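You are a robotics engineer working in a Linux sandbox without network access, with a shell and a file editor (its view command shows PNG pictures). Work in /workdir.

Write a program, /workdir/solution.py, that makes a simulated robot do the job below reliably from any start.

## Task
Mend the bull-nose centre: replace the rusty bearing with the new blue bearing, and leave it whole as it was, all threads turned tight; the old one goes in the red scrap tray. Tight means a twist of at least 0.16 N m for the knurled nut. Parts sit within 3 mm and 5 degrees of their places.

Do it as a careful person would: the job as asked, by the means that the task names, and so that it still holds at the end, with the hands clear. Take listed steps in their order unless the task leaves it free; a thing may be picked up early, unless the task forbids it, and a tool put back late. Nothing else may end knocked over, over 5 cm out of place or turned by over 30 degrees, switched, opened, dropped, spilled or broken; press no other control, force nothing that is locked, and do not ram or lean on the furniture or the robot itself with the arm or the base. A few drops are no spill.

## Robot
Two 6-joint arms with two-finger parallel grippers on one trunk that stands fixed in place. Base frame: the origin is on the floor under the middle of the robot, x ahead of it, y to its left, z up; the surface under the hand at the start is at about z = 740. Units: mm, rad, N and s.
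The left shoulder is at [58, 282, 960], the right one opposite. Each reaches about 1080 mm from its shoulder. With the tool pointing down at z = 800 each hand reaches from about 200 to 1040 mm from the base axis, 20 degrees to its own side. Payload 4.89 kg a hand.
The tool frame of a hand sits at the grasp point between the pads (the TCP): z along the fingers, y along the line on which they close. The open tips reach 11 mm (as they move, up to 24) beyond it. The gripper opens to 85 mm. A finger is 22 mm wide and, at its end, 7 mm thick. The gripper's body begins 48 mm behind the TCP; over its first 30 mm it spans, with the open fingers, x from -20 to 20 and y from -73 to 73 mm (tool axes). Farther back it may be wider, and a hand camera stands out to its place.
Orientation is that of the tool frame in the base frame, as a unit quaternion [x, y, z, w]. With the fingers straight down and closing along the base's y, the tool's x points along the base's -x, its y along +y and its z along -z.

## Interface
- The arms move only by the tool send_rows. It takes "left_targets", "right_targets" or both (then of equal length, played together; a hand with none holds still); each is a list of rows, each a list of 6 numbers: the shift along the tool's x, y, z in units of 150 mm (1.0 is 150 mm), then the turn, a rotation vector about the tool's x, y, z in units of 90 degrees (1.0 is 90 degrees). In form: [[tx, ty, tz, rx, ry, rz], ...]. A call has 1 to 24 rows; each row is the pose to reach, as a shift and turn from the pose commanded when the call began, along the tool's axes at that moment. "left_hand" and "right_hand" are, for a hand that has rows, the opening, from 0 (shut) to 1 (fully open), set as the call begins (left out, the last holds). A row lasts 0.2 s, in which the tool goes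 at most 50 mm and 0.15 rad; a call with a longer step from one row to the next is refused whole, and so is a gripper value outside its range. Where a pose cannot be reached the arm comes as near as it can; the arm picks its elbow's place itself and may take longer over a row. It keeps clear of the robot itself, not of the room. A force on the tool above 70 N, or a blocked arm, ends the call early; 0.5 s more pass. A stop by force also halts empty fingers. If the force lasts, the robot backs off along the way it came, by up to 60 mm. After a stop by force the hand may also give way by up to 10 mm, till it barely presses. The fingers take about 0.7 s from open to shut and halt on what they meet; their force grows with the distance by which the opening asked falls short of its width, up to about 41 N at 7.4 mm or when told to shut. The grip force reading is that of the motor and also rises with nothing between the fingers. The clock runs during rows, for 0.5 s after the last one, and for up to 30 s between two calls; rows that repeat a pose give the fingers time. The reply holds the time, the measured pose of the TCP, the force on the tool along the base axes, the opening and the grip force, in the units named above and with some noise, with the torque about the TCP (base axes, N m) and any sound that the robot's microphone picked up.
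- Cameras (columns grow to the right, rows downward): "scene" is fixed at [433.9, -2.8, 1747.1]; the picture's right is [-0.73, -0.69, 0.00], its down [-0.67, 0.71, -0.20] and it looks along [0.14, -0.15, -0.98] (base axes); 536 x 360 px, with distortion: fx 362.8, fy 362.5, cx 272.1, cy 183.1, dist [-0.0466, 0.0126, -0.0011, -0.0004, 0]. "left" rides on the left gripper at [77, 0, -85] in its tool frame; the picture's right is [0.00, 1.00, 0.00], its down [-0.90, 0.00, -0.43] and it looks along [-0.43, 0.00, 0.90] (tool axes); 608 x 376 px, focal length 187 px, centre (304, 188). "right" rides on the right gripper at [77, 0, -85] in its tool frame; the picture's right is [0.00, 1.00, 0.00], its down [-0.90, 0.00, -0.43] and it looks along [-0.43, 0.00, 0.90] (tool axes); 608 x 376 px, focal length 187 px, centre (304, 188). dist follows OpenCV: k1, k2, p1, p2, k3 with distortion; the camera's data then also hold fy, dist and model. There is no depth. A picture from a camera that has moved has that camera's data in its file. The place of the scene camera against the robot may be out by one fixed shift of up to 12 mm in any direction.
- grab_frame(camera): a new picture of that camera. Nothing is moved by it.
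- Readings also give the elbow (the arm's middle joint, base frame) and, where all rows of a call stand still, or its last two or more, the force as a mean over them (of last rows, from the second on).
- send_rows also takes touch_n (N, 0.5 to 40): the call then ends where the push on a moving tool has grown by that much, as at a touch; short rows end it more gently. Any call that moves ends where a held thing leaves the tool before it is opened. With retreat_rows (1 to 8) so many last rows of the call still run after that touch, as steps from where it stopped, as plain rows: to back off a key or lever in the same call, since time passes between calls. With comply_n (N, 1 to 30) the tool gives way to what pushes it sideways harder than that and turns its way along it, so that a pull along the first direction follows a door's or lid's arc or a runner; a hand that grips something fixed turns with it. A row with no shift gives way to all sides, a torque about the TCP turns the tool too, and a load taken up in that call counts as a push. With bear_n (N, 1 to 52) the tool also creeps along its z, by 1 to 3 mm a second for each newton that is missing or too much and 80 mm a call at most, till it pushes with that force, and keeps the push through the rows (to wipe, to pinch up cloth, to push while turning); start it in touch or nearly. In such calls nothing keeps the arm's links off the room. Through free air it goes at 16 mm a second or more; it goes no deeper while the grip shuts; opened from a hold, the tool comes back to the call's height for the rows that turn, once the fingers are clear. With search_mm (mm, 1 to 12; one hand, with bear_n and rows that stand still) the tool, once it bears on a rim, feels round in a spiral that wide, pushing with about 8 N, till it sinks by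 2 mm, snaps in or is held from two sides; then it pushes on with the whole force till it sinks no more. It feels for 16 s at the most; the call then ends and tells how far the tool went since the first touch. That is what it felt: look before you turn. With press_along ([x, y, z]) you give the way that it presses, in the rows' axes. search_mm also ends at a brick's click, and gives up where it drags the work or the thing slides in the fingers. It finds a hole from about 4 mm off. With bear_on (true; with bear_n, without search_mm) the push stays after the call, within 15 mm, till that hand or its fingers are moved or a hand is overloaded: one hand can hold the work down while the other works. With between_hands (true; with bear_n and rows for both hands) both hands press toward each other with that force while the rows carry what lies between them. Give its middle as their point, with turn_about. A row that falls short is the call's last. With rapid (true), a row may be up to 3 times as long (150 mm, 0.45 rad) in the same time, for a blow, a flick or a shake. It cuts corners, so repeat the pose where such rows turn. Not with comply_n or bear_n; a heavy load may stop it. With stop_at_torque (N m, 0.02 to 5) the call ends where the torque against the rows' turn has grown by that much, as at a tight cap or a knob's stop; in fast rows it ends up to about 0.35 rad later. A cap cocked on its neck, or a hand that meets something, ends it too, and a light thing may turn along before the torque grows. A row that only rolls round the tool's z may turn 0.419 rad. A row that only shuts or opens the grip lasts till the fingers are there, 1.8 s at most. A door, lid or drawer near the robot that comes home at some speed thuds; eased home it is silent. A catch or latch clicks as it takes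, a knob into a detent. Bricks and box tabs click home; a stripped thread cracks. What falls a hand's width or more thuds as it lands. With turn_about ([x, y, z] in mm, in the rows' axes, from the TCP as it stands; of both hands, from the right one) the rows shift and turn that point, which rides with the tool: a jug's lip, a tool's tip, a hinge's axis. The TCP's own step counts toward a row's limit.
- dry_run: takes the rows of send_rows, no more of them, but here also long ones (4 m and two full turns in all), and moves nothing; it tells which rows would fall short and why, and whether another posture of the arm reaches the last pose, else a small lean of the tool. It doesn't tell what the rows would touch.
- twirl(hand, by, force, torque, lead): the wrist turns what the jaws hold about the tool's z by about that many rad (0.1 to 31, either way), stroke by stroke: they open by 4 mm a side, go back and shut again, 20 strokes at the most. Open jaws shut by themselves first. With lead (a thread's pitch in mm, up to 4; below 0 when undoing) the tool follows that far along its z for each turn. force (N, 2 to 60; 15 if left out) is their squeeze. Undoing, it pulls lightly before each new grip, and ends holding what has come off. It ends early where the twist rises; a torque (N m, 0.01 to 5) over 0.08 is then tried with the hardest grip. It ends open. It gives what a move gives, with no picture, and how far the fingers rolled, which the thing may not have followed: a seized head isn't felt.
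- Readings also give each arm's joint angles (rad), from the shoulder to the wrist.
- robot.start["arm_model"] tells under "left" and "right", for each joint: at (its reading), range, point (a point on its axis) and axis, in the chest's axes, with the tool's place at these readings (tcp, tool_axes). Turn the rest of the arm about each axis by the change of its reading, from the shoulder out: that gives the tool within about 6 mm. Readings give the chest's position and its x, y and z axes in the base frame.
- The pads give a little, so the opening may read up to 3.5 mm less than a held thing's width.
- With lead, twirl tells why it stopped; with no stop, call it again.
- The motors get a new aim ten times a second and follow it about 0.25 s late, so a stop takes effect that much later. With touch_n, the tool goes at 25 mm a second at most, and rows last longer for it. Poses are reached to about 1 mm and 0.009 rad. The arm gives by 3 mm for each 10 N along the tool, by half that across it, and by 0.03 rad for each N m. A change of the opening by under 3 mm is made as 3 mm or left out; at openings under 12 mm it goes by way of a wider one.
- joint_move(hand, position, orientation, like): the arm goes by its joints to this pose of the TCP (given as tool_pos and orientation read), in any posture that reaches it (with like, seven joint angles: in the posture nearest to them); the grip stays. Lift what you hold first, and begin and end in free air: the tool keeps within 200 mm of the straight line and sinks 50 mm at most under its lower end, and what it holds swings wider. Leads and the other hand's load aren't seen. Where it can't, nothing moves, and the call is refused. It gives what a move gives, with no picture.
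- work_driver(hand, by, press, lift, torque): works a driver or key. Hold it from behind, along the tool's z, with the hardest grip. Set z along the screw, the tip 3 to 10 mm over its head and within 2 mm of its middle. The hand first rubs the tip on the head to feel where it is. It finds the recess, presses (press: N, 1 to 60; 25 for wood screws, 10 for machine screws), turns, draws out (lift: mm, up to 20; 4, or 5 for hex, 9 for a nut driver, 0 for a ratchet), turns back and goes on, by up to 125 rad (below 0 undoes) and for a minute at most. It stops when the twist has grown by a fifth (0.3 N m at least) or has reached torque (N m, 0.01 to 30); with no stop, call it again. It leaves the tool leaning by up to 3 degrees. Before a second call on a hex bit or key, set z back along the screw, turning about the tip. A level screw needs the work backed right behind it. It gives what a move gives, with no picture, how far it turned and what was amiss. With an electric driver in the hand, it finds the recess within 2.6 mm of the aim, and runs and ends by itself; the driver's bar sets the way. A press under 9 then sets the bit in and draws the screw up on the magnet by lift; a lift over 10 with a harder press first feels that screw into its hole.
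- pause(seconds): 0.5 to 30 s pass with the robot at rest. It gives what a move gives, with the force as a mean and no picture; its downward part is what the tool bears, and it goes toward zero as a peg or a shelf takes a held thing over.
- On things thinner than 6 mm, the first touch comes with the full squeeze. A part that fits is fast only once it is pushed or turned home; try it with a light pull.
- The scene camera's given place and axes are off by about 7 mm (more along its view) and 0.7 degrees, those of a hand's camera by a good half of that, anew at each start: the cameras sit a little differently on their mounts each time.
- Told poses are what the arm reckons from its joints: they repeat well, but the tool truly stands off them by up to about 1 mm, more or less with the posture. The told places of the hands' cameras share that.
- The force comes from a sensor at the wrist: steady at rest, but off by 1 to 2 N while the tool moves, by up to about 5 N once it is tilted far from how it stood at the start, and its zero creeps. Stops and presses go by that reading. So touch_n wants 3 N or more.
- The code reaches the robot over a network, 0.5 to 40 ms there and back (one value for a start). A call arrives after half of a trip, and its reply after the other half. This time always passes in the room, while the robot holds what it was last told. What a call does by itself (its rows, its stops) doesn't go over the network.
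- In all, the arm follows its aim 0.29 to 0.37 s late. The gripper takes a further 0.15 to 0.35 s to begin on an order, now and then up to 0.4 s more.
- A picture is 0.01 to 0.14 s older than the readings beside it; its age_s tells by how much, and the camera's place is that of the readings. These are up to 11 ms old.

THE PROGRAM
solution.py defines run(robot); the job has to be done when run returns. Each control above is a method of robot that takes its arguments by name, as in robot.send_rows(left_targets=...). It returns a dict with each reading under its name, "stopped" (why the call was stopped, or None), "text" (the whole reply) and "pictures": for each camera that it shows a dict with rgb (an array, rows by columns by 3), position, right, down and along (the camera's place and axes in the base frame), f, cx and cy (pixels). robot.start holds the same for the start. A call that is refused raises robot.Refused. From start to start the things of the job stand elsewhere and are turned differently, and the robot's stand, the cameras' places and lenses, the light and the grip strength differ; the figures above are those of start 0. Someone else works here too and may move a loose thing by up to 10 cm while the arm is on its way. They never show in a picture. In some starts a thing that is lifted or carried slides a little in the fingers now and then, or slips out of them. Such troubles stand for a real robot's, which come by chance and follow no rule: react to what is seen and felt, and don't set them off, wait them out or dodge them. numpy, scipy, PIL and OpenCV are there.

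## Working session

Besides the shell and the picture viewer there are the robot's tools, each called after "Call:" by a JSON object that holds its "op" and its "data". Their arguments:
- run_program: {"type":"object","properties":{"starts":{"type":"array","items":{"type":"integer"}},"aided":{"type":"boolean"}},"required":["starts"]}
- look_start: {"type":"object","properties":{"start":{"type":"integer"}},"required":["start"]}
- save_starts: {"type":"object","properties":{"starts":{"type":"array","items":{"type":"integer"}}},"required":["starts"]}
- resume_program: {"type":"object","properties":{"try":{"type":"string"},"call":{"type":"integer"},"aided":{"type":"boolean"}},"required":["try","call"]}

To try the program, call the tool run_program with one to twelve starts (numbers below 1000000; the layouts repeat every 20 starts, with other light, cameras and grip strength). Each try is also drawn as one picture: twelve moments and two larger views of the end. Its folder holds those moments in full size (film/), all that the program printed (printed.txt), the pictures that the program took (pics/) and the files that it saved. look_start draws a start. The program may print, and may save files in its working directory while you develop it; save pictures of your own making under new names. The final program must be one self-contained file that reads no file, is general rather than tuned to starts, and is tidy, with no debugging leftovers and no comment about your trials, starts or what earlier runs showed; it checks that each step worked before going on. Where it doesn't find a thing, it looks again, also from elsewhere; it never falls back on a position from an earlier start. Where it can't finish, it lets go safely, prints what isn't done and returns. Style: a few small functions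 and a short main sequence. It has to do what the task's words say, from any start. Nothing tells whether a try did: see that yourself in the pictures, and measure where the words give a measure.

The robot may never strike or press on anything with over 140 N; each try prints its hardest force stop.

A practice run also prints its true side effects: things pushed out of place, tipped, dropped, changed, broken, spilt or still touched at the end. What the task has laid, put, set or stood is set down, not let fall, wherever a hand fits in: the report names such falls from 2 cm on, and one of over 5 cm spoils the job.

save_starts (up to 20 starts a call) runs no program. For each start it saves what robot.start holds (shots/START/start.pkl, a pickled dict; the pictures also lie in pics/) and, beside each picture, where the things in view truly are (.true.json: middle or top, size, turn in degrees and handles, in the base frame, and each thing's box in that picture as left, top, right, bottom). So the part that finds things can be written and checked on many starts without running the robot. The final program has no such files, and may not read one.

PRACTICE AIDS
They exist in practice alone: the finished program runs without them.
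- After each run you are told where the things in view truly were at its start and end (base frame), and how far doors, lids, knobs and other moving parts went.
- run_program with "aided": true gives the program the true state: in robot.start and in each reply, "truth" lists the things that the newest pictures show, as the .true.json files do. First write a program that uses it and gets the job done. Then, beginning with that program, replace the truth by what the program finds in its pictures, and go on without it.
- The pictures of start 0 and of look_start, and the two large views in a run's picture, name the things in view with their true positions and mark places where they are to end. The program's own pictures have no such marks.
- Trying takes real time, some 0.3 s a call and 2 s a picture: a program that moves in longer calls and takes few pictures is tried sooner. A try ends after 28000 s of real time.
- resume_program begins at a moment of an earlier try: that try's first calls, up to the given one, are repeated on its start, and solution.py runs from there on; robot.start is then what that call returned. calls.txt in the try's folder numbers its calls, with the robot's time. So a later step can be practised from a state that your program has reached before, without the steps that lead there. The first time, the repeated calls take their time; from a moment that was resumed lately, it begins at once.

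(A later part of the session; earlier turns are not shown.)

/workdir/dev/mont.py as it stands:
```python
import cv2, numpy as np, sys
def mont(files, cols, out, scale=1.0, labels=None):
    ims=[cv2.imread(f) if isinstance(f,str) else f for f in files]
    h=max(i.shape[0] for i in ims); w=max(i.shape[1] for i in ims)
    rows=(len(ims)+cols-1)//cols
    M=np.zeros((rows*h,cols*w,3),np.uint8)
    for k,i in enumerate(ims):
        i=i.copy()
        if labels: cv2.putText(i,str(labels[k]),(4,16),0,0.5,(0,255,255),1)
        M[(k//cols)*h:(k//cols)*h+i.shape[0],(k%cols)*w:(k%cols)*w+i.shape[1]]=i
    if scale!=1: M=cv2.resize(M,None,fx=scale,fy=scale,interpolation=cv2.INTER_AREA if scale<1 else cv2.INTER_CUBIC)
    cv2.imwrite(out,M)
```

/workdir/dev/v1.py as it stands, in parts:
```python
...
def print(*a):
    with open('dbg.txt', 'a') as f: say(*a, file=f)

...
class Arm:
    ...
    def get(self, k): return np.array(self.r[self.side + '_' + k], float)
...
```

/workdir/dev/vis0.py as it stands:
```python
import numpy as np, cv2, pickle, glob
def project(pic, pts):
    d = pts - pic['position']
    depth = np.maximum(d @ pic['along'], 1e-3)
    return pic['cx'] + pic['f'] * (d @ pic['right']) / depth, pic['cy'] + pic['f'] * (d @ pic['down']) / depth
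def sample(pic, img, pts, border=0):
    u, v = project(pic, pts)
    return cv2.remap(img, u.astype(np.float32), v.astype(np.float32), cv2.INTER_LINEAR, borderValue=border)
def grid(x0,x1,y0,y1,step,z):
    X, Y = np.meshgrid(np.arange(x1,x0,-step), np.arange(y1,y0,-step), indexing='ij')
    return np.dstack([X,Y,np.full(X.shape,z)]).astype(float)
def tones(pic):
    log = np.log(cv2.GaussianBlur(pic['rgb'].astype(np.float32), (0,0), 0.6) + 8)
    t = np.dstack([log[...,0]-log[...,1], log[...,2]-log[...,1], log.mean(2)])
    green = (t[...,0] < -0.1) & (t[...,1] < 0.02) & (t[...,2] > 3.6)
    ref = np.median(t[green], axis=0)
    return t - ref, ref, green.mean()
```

View /workdir/dev/m1.png

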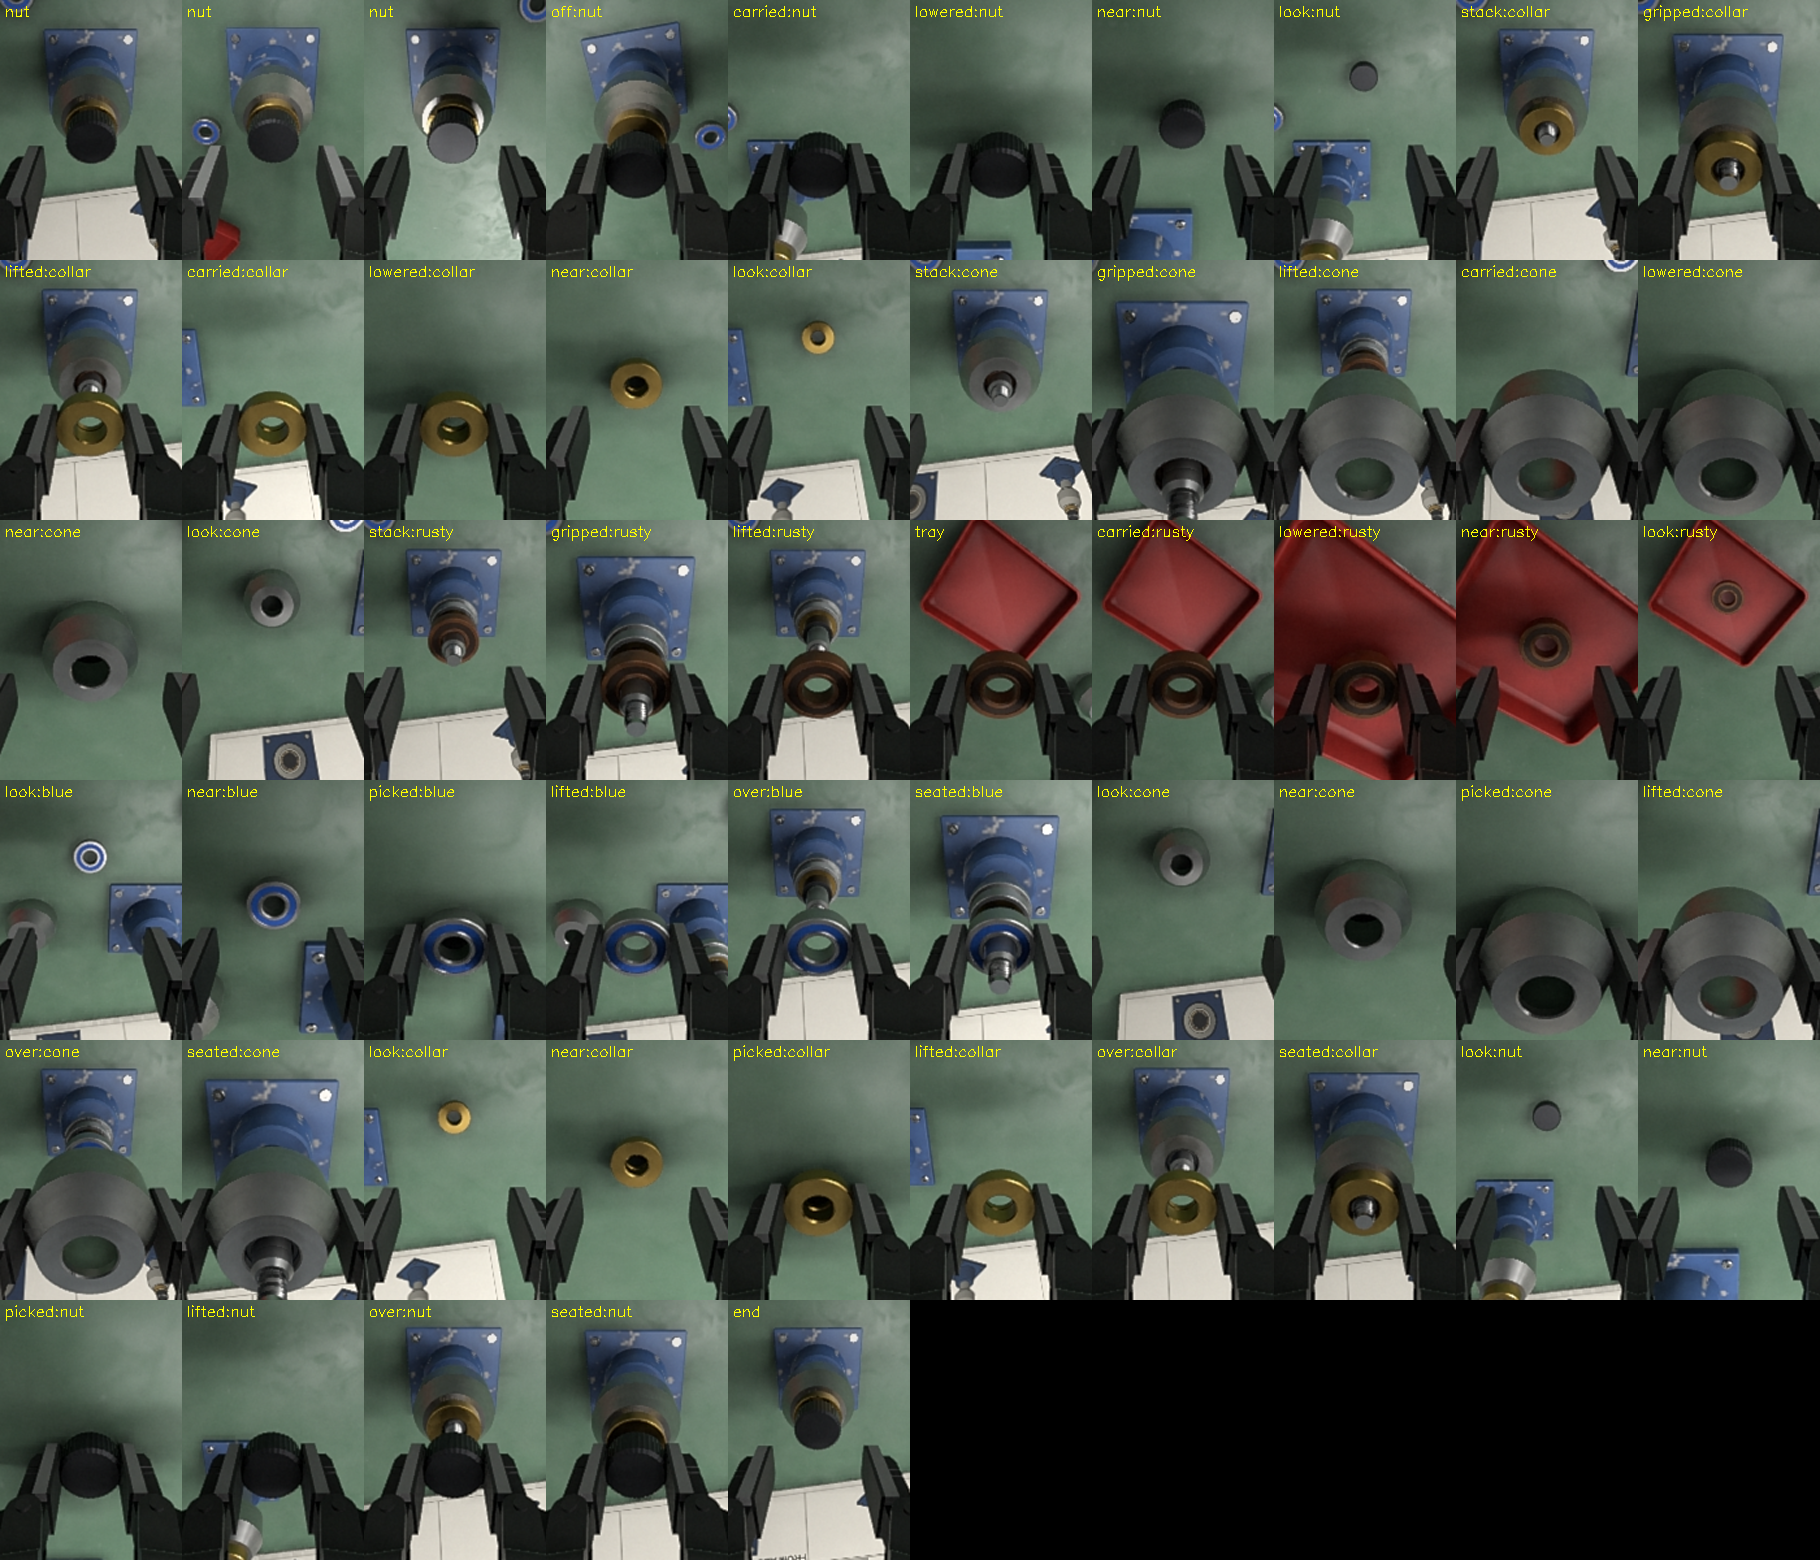

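```bash
cd /workdir/dev; python -c "
import pickle, numpy as np, glob
for f in sorted(glob.glob('../runs/01[45]*/log.pkl')):
    L=pickle.load(open(f,'rb')); print(f,len(L))
    last={}
    for i,e in enumerate(L):
        for t in e['truth']:
            if 'centre' not in t: continue
            n=t['name']; c=np.array(t['centre'])
            if n in last and np.linalg.norm(c-last[n])>3 and n not in e['tag'] and not(e['tag']=='tray' and 'rusty' in n): print('   ',i,e['tag'],n,last[n],c)
            last[n]=c
"; ls ../runs/015_start2; cat ../runs/015_start2/dbg.txt | tail -30
```

```text
../runs/014_start1/log.pkl 60
    59 end knurled nut [740.  50. 886.] [740.  50. 879.]
../runs/014_start4/log.pkl 49
../runs/015_start10/log.pkl 9
    8 lost knurled nut [740.   0. 878.] [740.   0. 886.]
../runs/015_start2/log.pkl 47
../runs/015_start3/log.pkl 60
    59 end knurled nut [690.   0. 886.] [690.   0. 878.]
../runs/015_start5/log.pkl 60
    59 end knurled nut [740.   0. 886.] [740.   0. 879.]
../runs/015_start6/log.pkl 60
    59 end knurled nut [740.  50. 886.] [740.  50. 878.]
../runs/015_start7/log.pkl 60
    59 end knurled nut [690.  50. 886.] [690.  50. 879.]
../runs/015_start8/log.pkl 60
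    59 end knurled nut [640.  50. 886.] [640.  50. 878.]
../runs/015_start9/log.pkl 9
    8 lost knurled nut [690.  50. 878.] [690.  50. 886.]
calls.txt
dbg.txt
film
film.png
log.pkl
pics
printed.txt
solution.py
   HELD gripped centre cone rel [ 0.1 -0.5  6.3] tilt 1 at [640.0, 50.0, 839.0] w 58.1
   HELD lifted centre cone rel [-0.4  0.2  6.1] tilt 1 at [640.0, 50.0, 914.0] w 58.1
   HELD carried centre cone rel [ 0.2 -0.4  6.2] tilt 1 at [530.0, -91.0, 914.0] w 58.1
   HELD lowered centre cone rel [-0.4 -0.5  5.6] tilt 1 at [531.0, -91.0, 773.0] w 58.1
   set down centre cone 1.0
   now [531.0, -91.0, 759.0] 0
   HELD gripped rusty bearing rel [-0.5 -0.2 18.5] tilt 1 at [640.0, 50.0, 850.0] w 34.6
   HELD lifted rusty bearing rel [-0.6 -0.2 18.9] tilt 1 at [640.0, 50.0, 901.0] w 34.6
   HELD carried rusty bearing rel [ 0.1  0.1 18.3] tilt 0 at [662.0, -175.0, 902.0] w 34.3
   HELD lowered rusty bearing rel [-0.4 -0.8 18.9] tilt 0 at [662.0, -176.0, 763.0] w 34.3
   set down rusty bearing 0.6
   now [662.0, -176.0, 749.0] 0
   HELD picked blue bearing rel [-0.3  0.3 17.3] tilt 0 at [604.0, 171.0, 746.0] w 34.6
   HELD lifted blue bearing rel [-0.1  0.1 18.3] tilt 0 at [604.0, 171.0, 901.0] w 34.6
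   HELD over blue bearing rel [ 0.5 -0.4 18.4] tilt 0 at [639.0, 50.0, 901.0] w 34.6
[aimed] t=347.0 pos=[640.1  50.7 906.1] err=[ 0.2  0.3 -1.2] F=[ 0.3 -1.1 -0.6] M=[0.17 0.04 0.  ] w=34.6 gf=41.4
[fit blue bearing short -0.1] t=354.7 pos=[640.1  50.2 867.2] err=[ 0.2 -0.2  0. ] F=[ 0.1 -0.3  0.5] M=[0.04 0.02 0.01] w=34.6 gf=41.3
   HELD seated blue bearing rel [ 0.2 -0.2 17.2] tilt 0 at [640.0, 50.0, 850.0] w 34.6
   HELD picked centre cone rel [ 0.6 -0.2  4. ] tilt 0 at [531.0, -91.0, 760.0] w 58.1
   HELD lifted centre cone rel [ 0.   0.2 10.4] tilt 0 at [531.0, -91.0, 909.0] w 58.1
   HELD over centre cone rel [ 0.4 -0.2  9.8] tilt 0 at [639.0, 50.0, 910.0] w 58.1
[aimed] t=370.5 pos=[639.6  50.3 908. ] err=[ 0.  -0.2  0. ] F=[-0.2 -0.5 -4.2] M=[ 0.07 -0.03  0.01] w=58.1 gf=41.4
[fit centre cone short 5.3] t=380.6 pos=[640.3  50.1 849.3] err=[ 0.7 -0.4  0. ] F=[ 0.  -0.5 -2.3] M=[0.1  0.01 0.01] w=58.1 gf=41.6
[fit centre cone short 5.2] t=383.0 pos=[640.4  50.2 849.2] err=[0.1 0.1 0. ] F=[ 0.3  0.  -2.2] M=[0.04 0.04 0.01] w=58.1 gf=42.1
[fit centre cone short 5.3] t=385.4 pos=[640.5  50.2 849.3] err=[0.1 0.  0. ] F=[ 0.2 -0.1 -2.9] M=[0.04 0.03 0.01] w=58.1 gf=41.3
[fit centre cone short 5.4] t=387.8 pos=[640.5  50.4 849.4] err=[0.  0.2 0. ] F=[-0.2  0.  -2.5] M=[ 0.04 -0.02  0.01] w=58.1 gf=41.5
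[fit centre cone short 5.3] t=390.1 pos=[640.5  50.4 849.3] err=[0. 0. 0.] F=[ 0.1  0.1 -2.7] M=[0.02 0.03 0.01] w=58.1 gf=41.3
[fit centre cone short 5.3] t=392.4 pos=[640.6  50.4 849.3] err=[0.1 0.  0. ] F=[ 0.   0.2 -2.7] M=[ 0.   -0.01  0.  ] w=58.1 gf=41.6
   HELD seated centre cone rel [ 0.5 -0.5  9.9] tilt 0 at [640.0, 50.0, 840.0] w 58.1
TROUBLE not seated
```

```bash
cd /workdir/dev; ls ../shots/0 ../shots/0/pics; python -c "
import json, numpy as np, glob
for s in range(20):
    T={}
    for f in glob.glob(f'../shots/{s}/pics/*.true.json'):
        j=json.load(open(f))
        for t in (j if isinstance(j,list) else j.get('things',j.get('truth'))):
            T[t['name']]=t
    c=lambda n: np.array(T[n]['centre'][:2]) if n in T else np.array([np.nan,np.nan])
    ax,bl,tr=c('knurled nut'),c('blue bearing'),c('red scrap tray')
    far=lambda p:(int(np.hypot(p[0]-60,p[1]+420)),int(np.hypot(p[0]-60,p[1]-420))) if np.isfinite(p[0]) else None
    lf=T.get('leaflet'); a=np.radians(lf['yaw']); n=np.array([-np.sin(a),np.cos(a)]); n*=np.sign(n[0])
    dl=lambda p: int(-(p-c('leaflet'))@n-lf['size'][1]/2) if np.isfinite(p[0]) else None
    print(s,'ax',ax,far(ax),dl(ax),'blue',bl,far(bl),'d_ax',np.linalg.norm(bl-ax).round(),'leaf',dl(bl),'d_tr',np.linalg.norm(bl-tr).round(),'tray',tr,far(tr),'d_ax',np.linalg.norm(tr-ax).round(),dl(tr), T['blue bearing']['foot_top_z'])
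"
```

```text
../shots/0:
pics
start.pkl

../shots/0/pics:
000_left.json
000_left.png
000_left.true.json
000_right.json
000_right.png
000_right.true.json
000_scene.json
000_scene.png
000_scene.true.jsonTraceback (most recent call last):
  File "<string>", line 12, in <module>
    lf=T.get('leaflet'); a=np.radians(lf['yaw']); n=np.array([-np.sin(a),np.cos(a)]); n*=np.sign(n[0])
                                      ~~^^^^^^^
TypeError: 'NoneType' object is not subscriptable
```

```bash
cd /workdir/dev; python -c "
import json, numpy as np, glob
for s in range(20):
    T={}
    for f in glob.glob(f'../shots/{s}/pics/*.true.json'):
        j=json.load(open(f))
        for t in (j if isinstance(j,list) else j.get('things',j.get('truth'))):
            T[t['name']]=t
    c=lambda n: np.array(T[n]['centre'][:2]) if n in T else np.array([np.nan,np.nan])
    ax,bl,tr=c('knurled nut'),c('blue bearing'),c('red scrap tray')
    far=lambda p:(int(np.hypot(p[0]-60,p[1]+420)),int(np.hypot(p[0]-60,p[1]-420))) if np.isfinite(p[0]) else None
    lf=T.get('leaflet')
    dl=lambda p: None
    if lf:
        a=np.radians(lf['yaw']); n=np.array([-np.sin(a),np.cos(a)]); n*=np.sign(n[0])
        dl=lambda p: int(-(p-c('leaflet'))@n-lf['size'][1]/2) if np.isfinite(p[0]) else None
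    print(s,'ax',ax,far(ax),dl(ax),'blue',bl,far(bl),'d_ax',np.linalg.norm(bl-ax).round(),'leaf',dl(bl),'d_tr',np.linalg.norm(bl-tr).round(),'tray',tr,far(tr),'d_ax',np.linalg.norm(tr-ax).round(),dl(tr), T.get('blue bearing',{}).get('foot_top_z'))
"
```

```text
0 ax [640.  50.] (746, 687) None blue [525.  41.] (654, 599) d_ax 115.0 leaf None d_tr 221.0 tray [ 667. -128.] (673, 817) d_ax 180.0 None [740.0, 751.0]
1 ax [740.  50.] (826, 774) None blue [662.  19.] (745, 723) d_ax 84.0 leaf None d_tr 149.0 tray [758. -95.] (769, 867) d_ax 146.0 None [740.0, 751.0]
2 ax [640.  50.] (746, 687) None blue [604. 171.] (803, 598) d_ax 126.0 leaf None d_tr 351.0 tray [ 661. -175.] (649, 845) d_ax 226.0 None [740.0, 751.0]
3 ax [690.   0.] (757, 757) None blue [609. -71.] (650, 736) d_ax 108.0 leaf None d_tr nan tray [nan nan] None d_ax nan None [740.0, 751.0]
4 ax [840.  50.] (910, 863) None blue [664. -35.] (716, 756) d_ax 195.0 leaf None d_tr nan tray [nan nan] None d_ax nan None [740.0, 751.0]
5 ax [740.   0.] (799, 799) None blue [640.  28.] (732, 700) d_ax 104.0 leaf None d_tr nan tray [nan nan] None d_ax nan None [740.0, 751.0]
6 ax [740.  50.] (826, 774) None blue [828.  51.] (900, 852) d_ax 88.0 leaf None d_tr 348.0 tray [508. -86.] (558, 675) d_ax 269.0 None [740.0, 751.0]
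7 ax [690.  50.] (786, 730) 119 blue [710. -75.] (735, 817) d_ax 127.0 leaf 64 d_tr 155.0 tray [ 608. -192.] (593, 821) d_ax 256.0 127 [740.0, 751.0]
8 ax [640.  50.] (746, 687) 163 blue [538.  72.] (685, 591) d_ax 104.0 leaf 257 d_tr 248.0 tray [ 660. -144.] (660, 823) d_ax 195.0 187 [740.0, 751.0]
9 ax [690.  50.] (786, 730) None blue [695. -80.] (720, 808) d_ax 130.0 leaf None d_tr 113.0 tray [ 653. -185.] (637, 847) d_ax 238.0 None [740.0, 751.0]
10 ax [740.   0.] (799, 799) None blue [860.  36.] (920, 887) d_ax 125.0 leaf None d_tr 272.0 tray [ 673. -161.] (665, 844) d_ax 174.0 None [740.0, 751.0]
11 ax [740.   0.] (799, 799) None blue [ 664. -141.] (665, 824) d_ax 160.0 leaf None d_tr nan tray [nan nan] None d_ax nan None [740.0, 751.0]
12 ax [690. -50.] (730, 786) None blue [ 585. -111.] (609, 746) d_ax 121.0 leaf None d_tr 248.0 tray [ 648. -351.] (592, 969) d_ax 304.0 None [740.0, 751.0]
13 ax [740.  50.] (826, 774) None blue [598. -44.] (656, 710) d_ax 170.0 leaf None d_tr 159.0 tray [ 682. -179.] (667, 863) d_ax 236.0 None [740.0, 751.0]
14 ax [840.  50.] (910, 863) None blue [670. -87.] (694, 793) d_ax 218.0 leaf None d_tr nan tray [nan nan] None d_ax nan None [740.0, 751.0]
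15 ax [640.  50.] (746, 687) None blue [488.   0.] (599, 599) d_ax 160.0 leaf None d_tr 239.0 tray [ 527. -236.] (501, 805) d_ax 308.0 None [740.0, 751.0]
16 ax [740. -50.] (774, 826) None blue [ 806. -147.] (794, 937) d_ax 117.0 leaf None d_tr nan tray [nan nan] None d_ax nan None [740.0, 751.0]
17 ax [640.  50.] (746, 687) 153 blue [720. -86.] (739, 831) d_ax 158.0 leaf 63 d_tr nan tray [nan nan] None d_ax nan None [740.0, 751.0]
18 ax [640.   0.] (716, 716) None blue [766.   0.] (821, 821) d_ax 126.0 leaf None d_tr 279.0 tray [ 644. -251.] (607, 889) d_ax 251.0 None [740.0, 751.0]
19 ax [640.  50.] (746, 687) None blue [573. -85.] (612, 719) d_ax 151.0 leaf None d_tr 222.0 tray [ 679. -280.] (634, 934) d_ax 332.0 None [740.0, 751.0]
```

```bash
cd /workdir/dev; cat > e1.py <<'E'
import pickle, numpy as np, glob, cv2
from vis0 import *
from mont import mont
ims=[];labs=[]
for f in sorted(glob.glob('../runs/01[45]*/log.pkl')):
    L=pickle.load(open(f,'rb'))
    if len(L)<40: continue
    for name in ('knurled nut','brass clamp collar','centre cone','blue bearing','rusty bearing'):
      for tag in ('look:','near:'):
        es=[e for e in L if e['tag']==tag+name]
        if not es: ims.append(np.zeros((160,160,3),np.uint8)); labs.append(''); continue
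        e=es[0]; t=[t for t in e['truth'] if t['name']==name][0]
        c=t['centre']; g=grid(c[0]-40,c[0]+40,c[1]-40,c[1]+40,0.5,t['foot_top_z'][1])
        ims.append(sample(e['pic'],e['pic']['rgb'],g)[...,::-1]); labs.append(f.split('/')[2][9:])
mont(ims,10,'m1.png',labels=labs)
E
python e1.py
```

```text
(no output)
```

View /workdir/dev/m1.png

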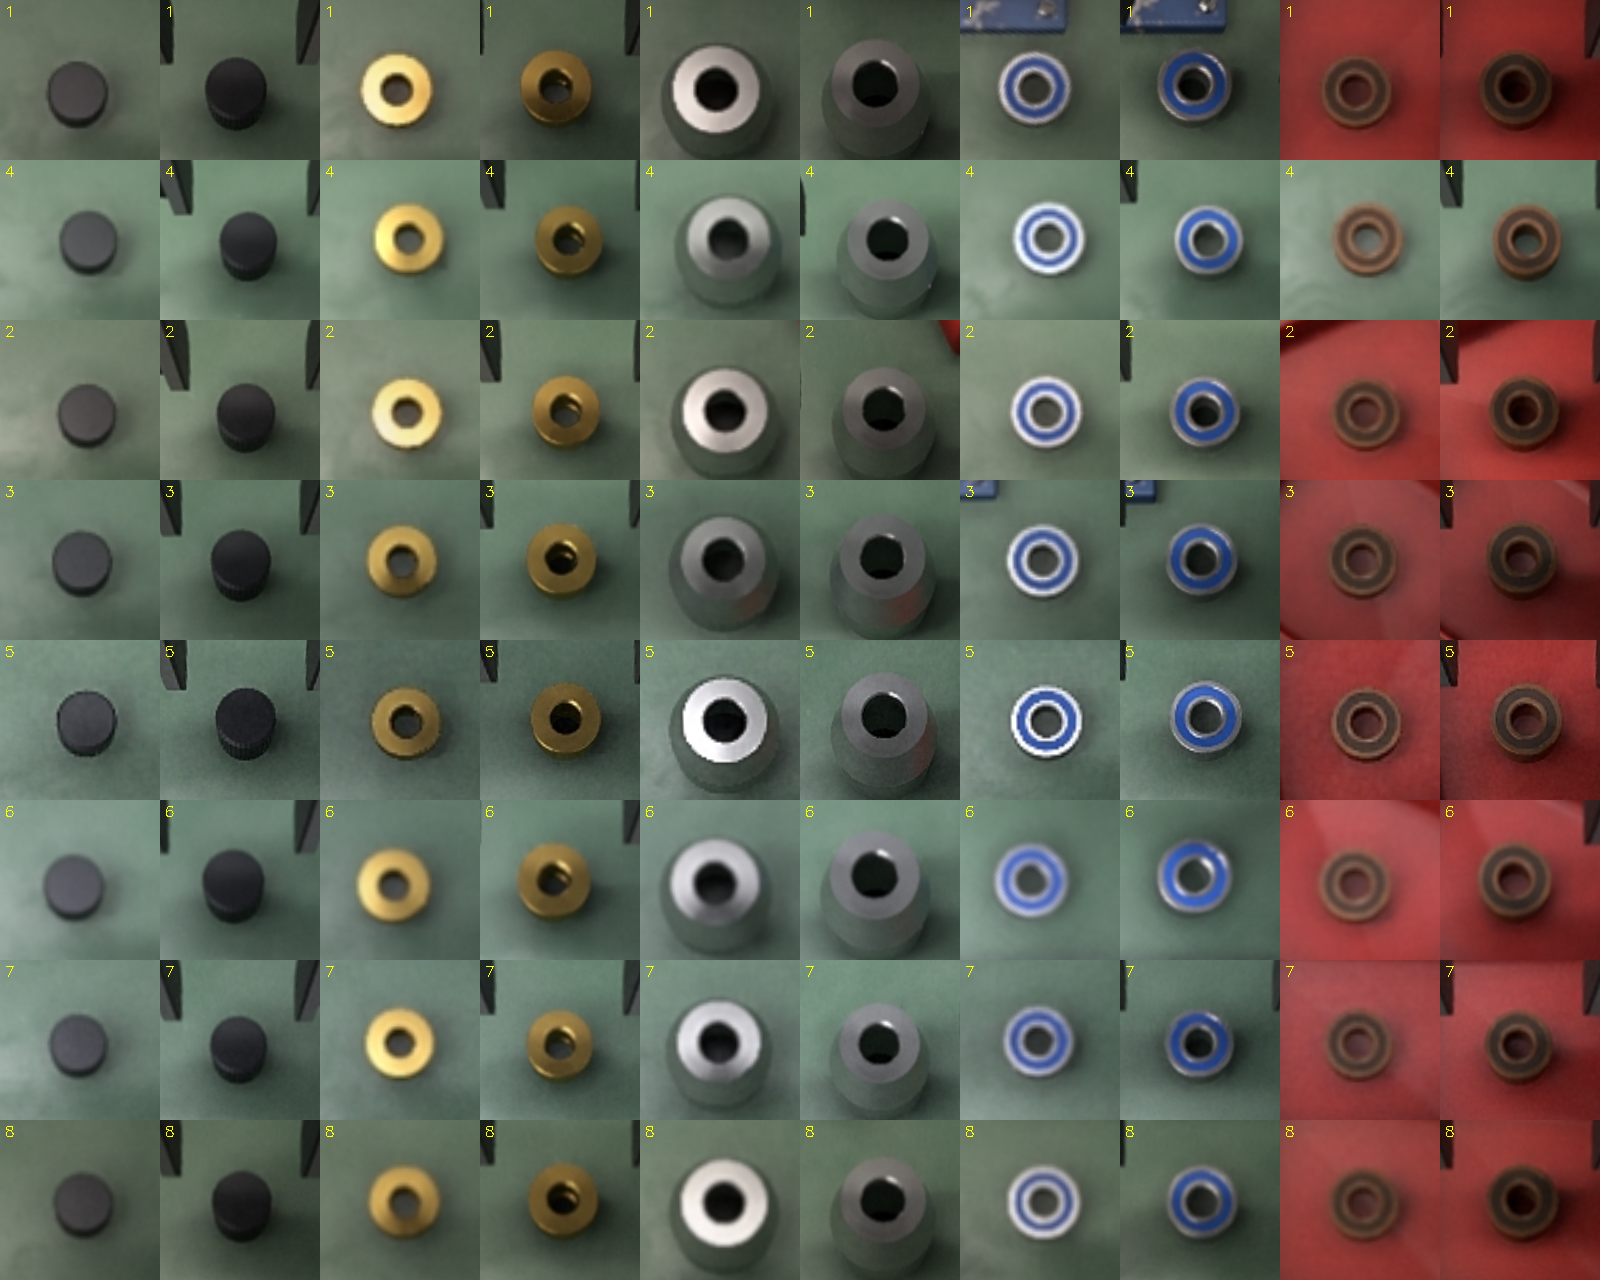

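```bash
cd /workdir/dev; cat > vis1.py <<'E'
import numpy as np, cv2
class View:
    def __init__(self, pic, shift=np.zeros(3)):
        self.eye = pic['position'] + shift
        self.axes = np.array([pic['right'], pic['down'], pic['along']]).T
        self.f, self.middle = pic['f'], pic['cx'] + 1j * pic['cy']
        log = np.log(cv2.GaussianBlur(pic['rgb'].astype(np.float32), (0, 0), 0.7) + 12)
        r, g, b = cv2.split(log)
        tones = np.dstack([r - g, b - g, (r + g + b) / 3])
        green = (tones[..., 0] < -0.08) & (tones[..., 1] < 0.02) & (tones[..., 2] > 3.7)
        self.ref = np.median(tones[green], axis=0)
        self.tones = tones - self.ref
        slope = cv2.Sobel(self.tones, -1, 1, 0, scale=1/8) + 1j * cv2.Sobel(self.tones, -1, 0, 1, scale=1/8)
        edges = (slope ** 2 * [2, 2, 1]).sum(2)
        self.raw = edges
        edges = edges / np.sqrt(np.abs(edges) + 1e-9)
        edges = edges / (np.abs(edges) + SOFT)
        self.edges = np.dstack([edges.real, edges.imag]).astype(np.float32)
    def pixel(self, pts):
        q = (pts - self.eye) @ self.axes
        return self.middle + self.f * (q[..., 0] + 1j * q[..., 1]) / np.maximum(q[..., 2], 1e-3)
    def read(self, img, pts):
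        p = self.pixel(pts)
        return cv2.remap(img, p.real.astype(np.float32), p.imag.astype(np.float32), cv2.INTER_LINEAR)
    def outline(self, centres, circles):
        total = 0; n = 0
        for radius, z in circles:
            for a in np.arange(0, 2*np.pi, np.pi/18):
                out = np.array([np.cos(a), np.sin(a), 0])
                p = centres + radius * out + [0, 0, z]
                t = self.pixel(p + [-out[1], out[0], 0]) - self.pixel(p)
                e = self.read(self.edges, p)
                total = total - ((e[..., 0] + 1j * e[..., 1]) * np.exp(-2j * np.angle(t))).real; n += 1
        return total / n
    def colour(self, centres, radius, z):
        return np.mean([self.read(self.tones, centres + [radius*np.cos(a), radius*np.sin(a), z]) for a in np.arange(0, 2*np.pi, np.pi/6)], axis=0)
SOFT = 0.1
def grid(xy, half, step, z):
    s = np.arange(-half, half + step/2, step)
    return np.stack(np.broadcast_arrays(xy[0] + s[:, None], xy[1] + s[None, :], z), -1).astype(float)
def peak(g, s):
    k = np.unravel_index(np.argmax(s), s.shape); return g[k], s[k]
MODEL = {'knurled nut': ([(15, 16.5), (15, 0.5)], 17, 8), 'brass clamp collar': ([(17, 13.5), (7.7, 14)], 14, 12),
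 'centre cone': ([(20, 39), (11, 39)], 39, 15.5), 'blue bearing': ([(17.3, 11), (14.7, 11), (10, 11), (7.5, 11)], 11, 12.4), 'rusty bearing': ([(17.3, 11), (14.7, 11), (10, 11), (7.5, 11)], 11, 12.4)}
def fit(v, circles, xy, z, half=20):
    g = grid(xy, half, 1.0, z); p, s = peak(g, v.outline(g, circles))
    g = grid(p, 1.2, 0.1, z); return peak(g, v.outline(g, circles))
E
cat > e2.py <<'E'
import pickle, numpy as np, glob, cv2
from vis1 import *
from scipy.spatial.transform import Rotation as Rot
np.set_printoptions(precision=2, suppress=True)
for f in sorted(glob.glob('../runs/01[45]*/log.pkl')):
    L=pickle.load(open(f,'rb'))
    if len(L)<40: continue
    print(f)
    for e in L:
        tag=e['tag']
        if tag=='nut': name='knurled nut'
        elif tag.startswith(('near','look')): name=tag[5:]
        else: continue
        if tag.startswith('look') and 'start1' not in f and 'start5' not in f: continue
        t=[t for t in e['truth'] if t['name']==name][0]
        c=np.array(t['centre']); z=t['foot_top_z'][0]
        v=View(e['pic']); p,s=fit(v,MODEL[name][0],c,z)
        R=Rot.from_quat(e['quat'])
        print(f"  {tag:28s} depth {e['pos'][2]-z-MODEL[name][1]:5.0f} err",R.inv().apply([*(p-c)[:2],0])[:2],'score %.2f'%s,'col',v.colour(p[None,None],MODEL[name][2],MODEL[name][1])[0,0])
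E
python e2.py
```

```text
../runs/014_start1/log.pkl
  nut                          depth   103 err [3.6  2.41] score 0.49 col [ 0.17  0.19 -0.53]
  nut                          depth    38 err [3.29 2.71] score 0.48 col [ 0.17  0.2  -1.02]
  nut                          depth    38 err [3.8  1.99] score 0.46 col [ 0.18  0.2  -0.98]
  nut                          depth    38 err [2.29 2.01] score 0.46 col [ 0.19  0.18 -0.05]
  near:knurled nut             depth    54 err [4.   2.19] score 0.51 col [ 0.17  0.19 -0.8 ]
  look:knurled nut             depth   163 err [4.8  1.89] score 0.55 col [ 0.18  0.19 -0.11]
  near:brass clamp collar      depth    59 err [3.3  1.99] score 0.63 col [ 0.37 -0.43 -0.06]
  look:brass clamp collar      depth   167 err [4.5  1.89] score 0.77 col [ 0.23 -0.23  0.85]
  near:centre cone             depth    31 err [2.91 2.89] score 0.45 col [0.17 0.13 0.11]
  look:centre cone             depth   141 err [4.8  2.29] score 0.70 col [0.19 0.14 0.86]
  near:rusty bearing           depth    57 err [3.81 2.59] score 0.58 col [ 0.4   0.01 -0.58]
  look:rusty bearing           depth   165 err [4.9  2.39] score 0.61 col [ 0.44 -0.01 -0.28]
  look:blue bearing            depth   169 err [4.47 1.46] score 0.74 col [-0.03  0.59  0.15]
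  near:blue bearing            depth    58 err [3.02 1.88] score 0.71 col [-0.28  0.73 -0.21]
  look:centre cone             depth   140 err [4.7 2.2] score 0.71 col [0.19 0.14 0.87]
  near:centre cone             depth    29 err [2.8 2.3] score 0.45 col [0.17 0.13 0.09]
  look:brass clamp collar      depth   166 err [4.4 1.9] score 0.76 col [ 0.23 -0.22  0.85]
  near:brass clamp collar      depth    59 err [3.3 1.9] score 0.62 col [ 0.37 -0.42 -0.03]
  look:knurled nut             depth   163 err [4.3 1.5] score 0.54 col [ 0.18  0.18 -0.12]
  near:knurled nut             depth    53 err [3.8 1.8] score 0.50 col [ 0.17  0.19 -0.8 ]
../runs/014_start4/log.pkl
  nut                          depth   102 err [-0.59 -4.8 ] score 0.46 col [ 0.17  0.19 -0.71]
  nut                          depth    38 err [ 0.81 -4.  ] score 0.47 col [ 0.16  0.19 -1.1 ]
  nut                          depth    38 err [-0.9 -2.4] score 0.44 col [ 0.17  0.2  -0.86]
  nut                          depth    38 err [ 1.11 -2.8 ] score 0.39 col [0.17 0.17 0.07]
  near:knurled nut             depth    54 err [-0.3 -4.1] score 0.47 col [ 0.16  0.19 -0.78]
  near:brass clamp collar      depth    59 err [ 0.2 -3.9] score 0.64 col [ 0.36 -0.43 -0.17]
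  near:centre cone             depth    30 err [ 0.1 -3.5] score 0.57 col [ 0.17  0.14 -0.08]
  near:rusty bearing           depth    58 err [-0.7 -3.1] score 0.59 col [ 0.39  0.02 -0.51]
  near:rusty bearing           depth    58 err [ 3.3 -0.4] score 0.60 col [ 0.38  0.01 -0.53]
  near:rusty bearing           depth    58 err [ 3.4 -0.3] score 0.64 col [ 0.4 -0.  -0.6]
  near:blue bearing            depth    60 err [ 0.  -3.9] score 0.71 col [-0.21  0.7  -0.04]
../runs/015_start2/log.pkl
  nut                          depth   103 err [ 5.4 -3.1] score 0.46 col [ 0.17  0.19 -0.62]
  nut                          depth    38 err [ 5.8 -2.2] score 0.49 col [ 0.16  0.19 -1.05]
  nut                          depth    38 err [ 5.4  -2.61] score 0.46 col [ 0.18  0.21 -0.95]
  nut                          depth    37 err [ 3.89 -2.21] score 0.41 col [ 0.19  0.18 -0.02]
  near:knurled nut             depth    54 err [ 5.8 -2.7] score 0.48 col [ 0.17  0.19 -0.7 ]
  near:brass clamp collar      depth    59 err [ 5.5 -2.8] score 0.65 col [ 0.37 -0.43 -0.15]
  near:centre cone             depth    30 err [ 4.8 -1.5] score 0.54 col [0.18 0.13 0.05]
  near:rusty bearing           depth    57 err [ 5.1 -1.3] score 0.62 col [ 0.4   0.01 -0.59]
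  near:blue bearing            depth    58 err [ 5.9 -2. ] score 0.72 col [-0.28  0.74 -0.33]
  near:centre cone             depth    30 err [ 4.7 -1.4] score 0.55 col [0.17 0.14 0.04]
../runs/015_start3/log.pkl
  nut                          depth   102 err [-0.7 -1.4] score 0.49 col [ 0.17  0.19 -0.78]
  nut                          depth    38 err [-0.5 -0.8] score 0.49 col [ 0.16  0.18 -1.15]
  nut                          depth    38 err [ 0.2 -0.5] score 0.49 col [ 0.18  0.19 -0.84]
  nut                          depth    38 err [-1.1 -1.8] score 0.48 col [0.18 0.18 0.07]
  near:knurled nut             depth    53 err [-0.5 -0.3] score 0.52 col [ 0.16  0.18 -0.86]
  near:brass clamp collar      depth    59 err [-0.5 -0.3] score 0.71 col [ 0.36 -0.43 -0.3 ]
  near:centre cone             depth    31 err [-1.1  -0.81] score 0.52 col [ 0.16  0.13 -0.02]
  near:rusty bearing           depth    58 err [-1.5  -0.61] score 0.57 col [ 0.37  0.02 -0.65]
  near:blue bearing            depth    58 err [-0.3 -0.1] score 0.71 col [-0.28  0.72 -0.27]
  near:centre cone             depth    30 err [-1.19 -0.91] score 0.53 col [ 0.16  0.13 -0.05]
  near:brass clamp collar      depth    59 err [-0.8 -0.2] score 0.69 col [ 0.36 -0.42 -0.33]
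  near:knurled nut             depth    53 err [-0.6 -0.1] score 0.53 col [ 0.16  0.19 -0.88]
../runs/015_start5/log.pkl
  nut                          depth   102 err [-0.7 -2.3] score 0.48 col [ 0.15  0.18 -0.82]
  nut                          depth    38 err [-1.6 -2.4] score 0.52 col [ 0.16  0.18 -1.2 ]
  nut                          depth    38 err [-1.7 -1.6] score 0.50 col [ 0.18  0.2  -0.94]
  nut                          depth    38 err [-1.6 -2. ] score 0.49 col [ 0.18  0.18 -0.05]
  near:knurled nut             depth    54 err [-1.5 -2.6] score 0.49 col [ 0.16  0.2  -1.03]
  look:knurled nut             depth   163 err [-0.7 -3. ] score 0.56 col [ 0.17  0.18 -0.5 ]
  near:brass clamp collar      depth    59 err [-0.8 -2.5] score 0.73 col [ 0.35 -0.43 -0.23]
  look:brass clamp collar      depth   166 err [ 1.  -2.8] score 0.72 col [ 0.36 -0.42 -0.01]
  near:centre cone             depth    30 err [-1.8 -1.8] score 0.53 col [ 0.16  0.12 -0.07]
  look:centre cone             depth   141 err [ 0.4 -2.1] score 0.76 col [0.18 0.13 0.59]
  near:rusty bearing           depth    58 err [-0.5 -2.9] score 0.60 col [ 0.37  0.03 -0.55]
  look:rusty bearing           depth   165 err [ 1.  -2.8] score 0.65 col [ 0.41  0.01 -0.41]
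  look:blue bearing            depth   170 err [ 0.3 -3. ] score 0.77 col [-0.13  0.62 -0.09]
  near:blue bearing            depth    59 err [-1.3 -2.3] score 0.72 col [-0.31  0.72 -0.29]
  look:centre cone             depth   139 err [ 0.2 -2.2] score 0.75 col [0.18 0.13 0.6 ]
  near:centre cone             depth    29 err [-1.6 -1.3] score 0.51 col [ 0.16  0.12 -0.08]
  look:brass clamp collar      depth   166 err [ 1.1 -2.9] score 0.71 col [ 0.36 -0.41 -0.06]
  near:brass clamp collar      depth    59 err [-0.9 -2.5] score 0.72 col [ 0.35 -0.43 -0.26]
  look:knurled nut             depth   163 err [-1.3 -2.9] score 0.55 col [ 0.17  0.18 -0.48]
  near:knurled nut             depth    54 err [-1.5 -2.7] score 0.52 col [ 0.16  0.19 -1.05]
../runs/015_start6/log.pkl
  nut                          depth   103 err [1.1 2.9] score 0.41 col [ 0.17  0.18 -0.77]
  nut                          depth    38 err [-0.2  3.1] score 0.47 col [ 0.16  0.18 -1.18]
  nut                          depth    38 err [0.5 2.5] score 0.44 col [ 0.17  0.19 -0.99]
  nut                          depth    38 err [-1.8  2.8] score 0.44 col [ 0.17  0.17 -0.1 ]
  near:knurled nut             depth    53 err [0.29 3.5 ] score 0.49 col [ 0.16  0.18 -0.93]
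  near:brass clamp collar      depth    59 err [0.18 3.9 ] score 0.60 col [ 0.36 -0.43 -0.22]
  near:centre cone             depth    30 err [-1.41  2.29] score 0.45 col [ 0.17  0.13 -0.06]
  near:rusty bearing           depth    58 err [-0.01  3.2 ] score 0.54 col [ 0.39  0.01 -0.5 ]
  near:blue bearing            depth    58 err [-0.05  3.55] score 0.66 col [-0.19  0.67 -0.14]
  near:centre cone             depth    30 err [-1.6  3.2] score 0.45 col [ 0.17  0.13 -0.06]
  near:brass clamp collar      depth    59 err [0.1 3.9] score 0.60 col [ 0.36 -0.43 -0.2 ]
  near:knurled nut             depth    54 err [0.  3.6] score 0.50 col [ 0.15  0.18 -0.92]
../runs/015_start7/log.pkl
  nut                          depth   103 err [1.  1.2] score 0.43 col [ 0.16  0.18 -0.76]
  nut                          depth    38 err [2.3 1.2] score 0.43 col [ 0.15  0.18 -1.17]
  nut                          depth    38 err [ 1.8 -0.6] score 0.38 col [ 0.17  0.2  -0.95]
  nut                          depth    38 err [0.31 2.  ] score 0.37 col [0.18 0.18 0.  ]
  near:knurled nut             depth    54 err [1.6 1. ] score 0.43 col [ 0.16  0.19 -0.83]
  near:brass clamp collar      depth    59 err [2.6 0.5] score 0.65 col [ 0.36 -0.43 -0.28]
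  near:centre cone             depth    31 err [1.7 0.6] score 0.54 col [ 0.17  0.13 -0.07]
  near:rusty bearing           depth    58 err [1.9 1.5] score 0.59 col [ 0.39  0.   -0.57]
  near:blue bearing            depth    58 err [1.5 0.8] score 0.69 col [-0.23  0.69 -0.26]
  near:centre cone             depth    30 err [1.3 0.4] score 0.56 col [ 0.17  0.14 -0.05]
  near:brass clamp collar      depth    60 err [2.6  0.41] score 0.63 col [ 0.36 -0.42 -0.28]
  near:knurled nut             depth    54 err [1.7 1. ] score 0.43 col [ 0.16  0.18 -0.82]
../runs/015_start8/log.pkl
  nut                          depth   103 err [ 0.1 -1.8] score 0.47 col [ 0.17  0.19 -0.64]
  nut                          depth    38 err [ 0.2 -0.8] score 0.48 col [ 0.15  0.18 -1.06]
  nut                          depth    38 err [ 1.1 -0.8] score 0.44 col [ 0.18  0.2  -0.88]
  nut                          depth    38 err [-0.  -1.4] score 0.47 col [ 0.19  0.18 -0.01]
  near:knurled nut             depth    53 err [ 0.  -0.6] score 0.50 col [ 0.16  0.18 -0.8 ]
  near:brass clamp collar      depth    59 err [-0.1 -1.5] score 0.66 col [ 0.36 -0.42 -0.32]
  near:centre cone             depth    30 err [ 0.5 -1.1] score 0.51 col [0.18 0.14 0.02]
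  near:rusty bearing           depth    58 err [ 0.3 -0.7] score 0.58 col [ 0.4   0.   -0.58]
  near:blue bearing            depth    58 err [ 0.9 -0.6] score 0.68 col [-0.2  0.7 -0.1]
  near:centre cone             depth    30 err [ 0.4 -1.3] score 0.51 col [0.18 0.13 0.02]
  near:brass clamp collar      depth    58 err [ 0.  -1.1] score 0.67 col [ 0.36 -0.42 -0.32]
  near:knurled nut             depth    53 err [-0.1 -1. ] score 0.49 col [ 0.17  0.19 -0.8 ]
```

```bash
cd /workdir; tail -32 solution.py; cat runs/016_start9/dbg.txt | tail -30 | cut -c1-220; echo; cat runs/017_start8/dbg.txt | tail -20 | cut -c1-260; grep -A2 twirl runs/015_start3/dbg.txt | cut -c1-400
```

```text
    a.up(HIGH, step=8); holds(a, part); inhand(a, part, 'lifted')

def fit(a, part):
    axis = AX[0]
    grasp = a.grasp
    a.go([*axis, HIGH], 0); holds(a, part); inhand(a, part, 'over')
    seat = part.seat + (8 if part is NUT else 0) + grasp
    a.go([*axis, 884 + grasp]); a.go(a.P + [*(axis - a.pos[:2]), 0]); brief(a, 'aimed')
    for k in range(6):
        a.up(seat - 4, step=1.5, touch_n=5, hold=2); brief(a, f'fit {part.name} short {a.pos[2] - seat:.1f}')
        if a.pos[2] - seat < 1.5: break
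        a.go([*a.pos[:2], a.P[2] + 1])
    inhand(a, part, 'seated')
    if a.pos[2] - seat > 1.5: raise Trouble('not seated')
    if part is not NUT:
        a.still(3, part.width + 14); a.up(HIGH)

def run(robot):
    a = Arm(robot, 'right')
    a.r = robot.pause(seconds=0.5); a.sync()
    def nut(tag):
        a.snap(); t = SEEN[NUT.name]
        say(f"{tag:6s} yaw={a.yaw:.3f} lag={(a.rot*a.R.inv()).as_rotvec()[2]:.3f} z={a.pos[2]} Fz={a.get('contact_force')[2]} Mz={a.get('moment')[2]} nut={t['centre'][2]} {t['yaw']} {a.r['stopped'] and a.r['stopped'][:120]}", [k for k in a.r if 'sound' in k or 'heard' in k])
    a.go([640, 50.1, 895.6], 0); a.still(3, 0); nut('grip')
    for j in range(6):
        a.go(a.P, a.yaw - 0.015, hold=2); nut('on')
    for j in range(7):
        a.go(a.P, a.yaw + 0.04, hold=2); nut('off')
    a.go(a.P, a.yaw + 0.5, hold=2); nut('off')
    for rate, lim in ((0.05, 0.1), (0.02, 0.2), (0.01, 0.25)):
        y = a.yaw
        a.rows([(a.P, down(y - rate * k)) for k in range(1, 25)], stop_at_torque=lim); nut('stop')

[NOTE] t=530.9 pos=[640.6  50.3 896. ] err=[0. 0. 0.] F=[-0.2  0.5  0.7] M=[-0.09 -0.01 -0.12] w=28.9 gf=38.5
     ['stopped in row 7 (right hand): the torque grew by the amount asked; the commanded pose is now the measured one']
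[NOTE] t=534.3 pos=[640.6  50.2 896. ] err=[0. 0. 0.] F=[-0.4  1.3  0.5] M=[-0.17 -0.05 -0.18] w=28.9 gf=38.8
     ['stopped in row 9 (right hand): the torque grew by the amount asked; the commanded pose is now the measured one']
[NOTE] t=537.2 pos=[640.7  50.2 896. ] err=[0. 0. 0.] F=[-0.5  0.4  0.3] M=[-0.06 -0.06 -0.12] w=28.9 gf=38.8
     ['stopped in row 8 (right hand): the torque grew by the amount asked; the commanded pose is now the measured one']
[twirl] t=100.4 pos=[6.899e+02 3.000e-01 8.991e+02] err=[0. 0. 0.] F=[0.6 0.  0.2] M=[-0.01  0.08 -0.02] w=44.8 gf=0.0
     ['fingers rolled: -12.409', 'strokes: 6']
[twirl] t=164.5 pos=[6.901e+02 4.000e-01 9.016e+02] err=[0. 0. 0.] F=[ 0.8 -0.2 -0.3] M=[-0.01  0.09 -0.02] w=44.8 gf=0.0
     ['fingers rolled: -12.566', 'strokes: 5']
[twirl] t=227.1 pos=[6.902e+02 5.000e-01 9.087e+02] err=[0. 0. 0.] F=[ 0.1 -0.2 -1.2] M=[0.01 0.01 0.  ] w=29.7 gf=42.4
     ['fingers rolled: -12.566', 'strokes: 5', 'stopped: it has come off its thread and is still held']
   HELD off knurled nut rel [-0.1  0.7 17.7] tilt 0 at [690.0, 0.0, 891.0] w 29.7
--
[twirl] t=446.4 pos=[6.900e+02 6.000e-01 9.002e+02] err=[0. 0. 0.] F=[0.4 0.  0.3] M=[-0.02  0.05 -0.02] w=44.8 gf=0.1
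     ['fingers rolled: 17.977', 'strokes: 7']
[twirl] t=518.6 pos=[6.900e+02 5.000e-01 8.983e+02] err=[0. 0. 0.] F=[0.3 0.1 0.3] M=[-0.04  0.04 -0.01] w=45.1 gf=0.1
     ['fingers rolled: 14.347', 'strokes: 7', 'stopped: the twist at the wrist rose to the torque asked for']cat: runs/016_start9/dbg.txt: No such file or directory
```

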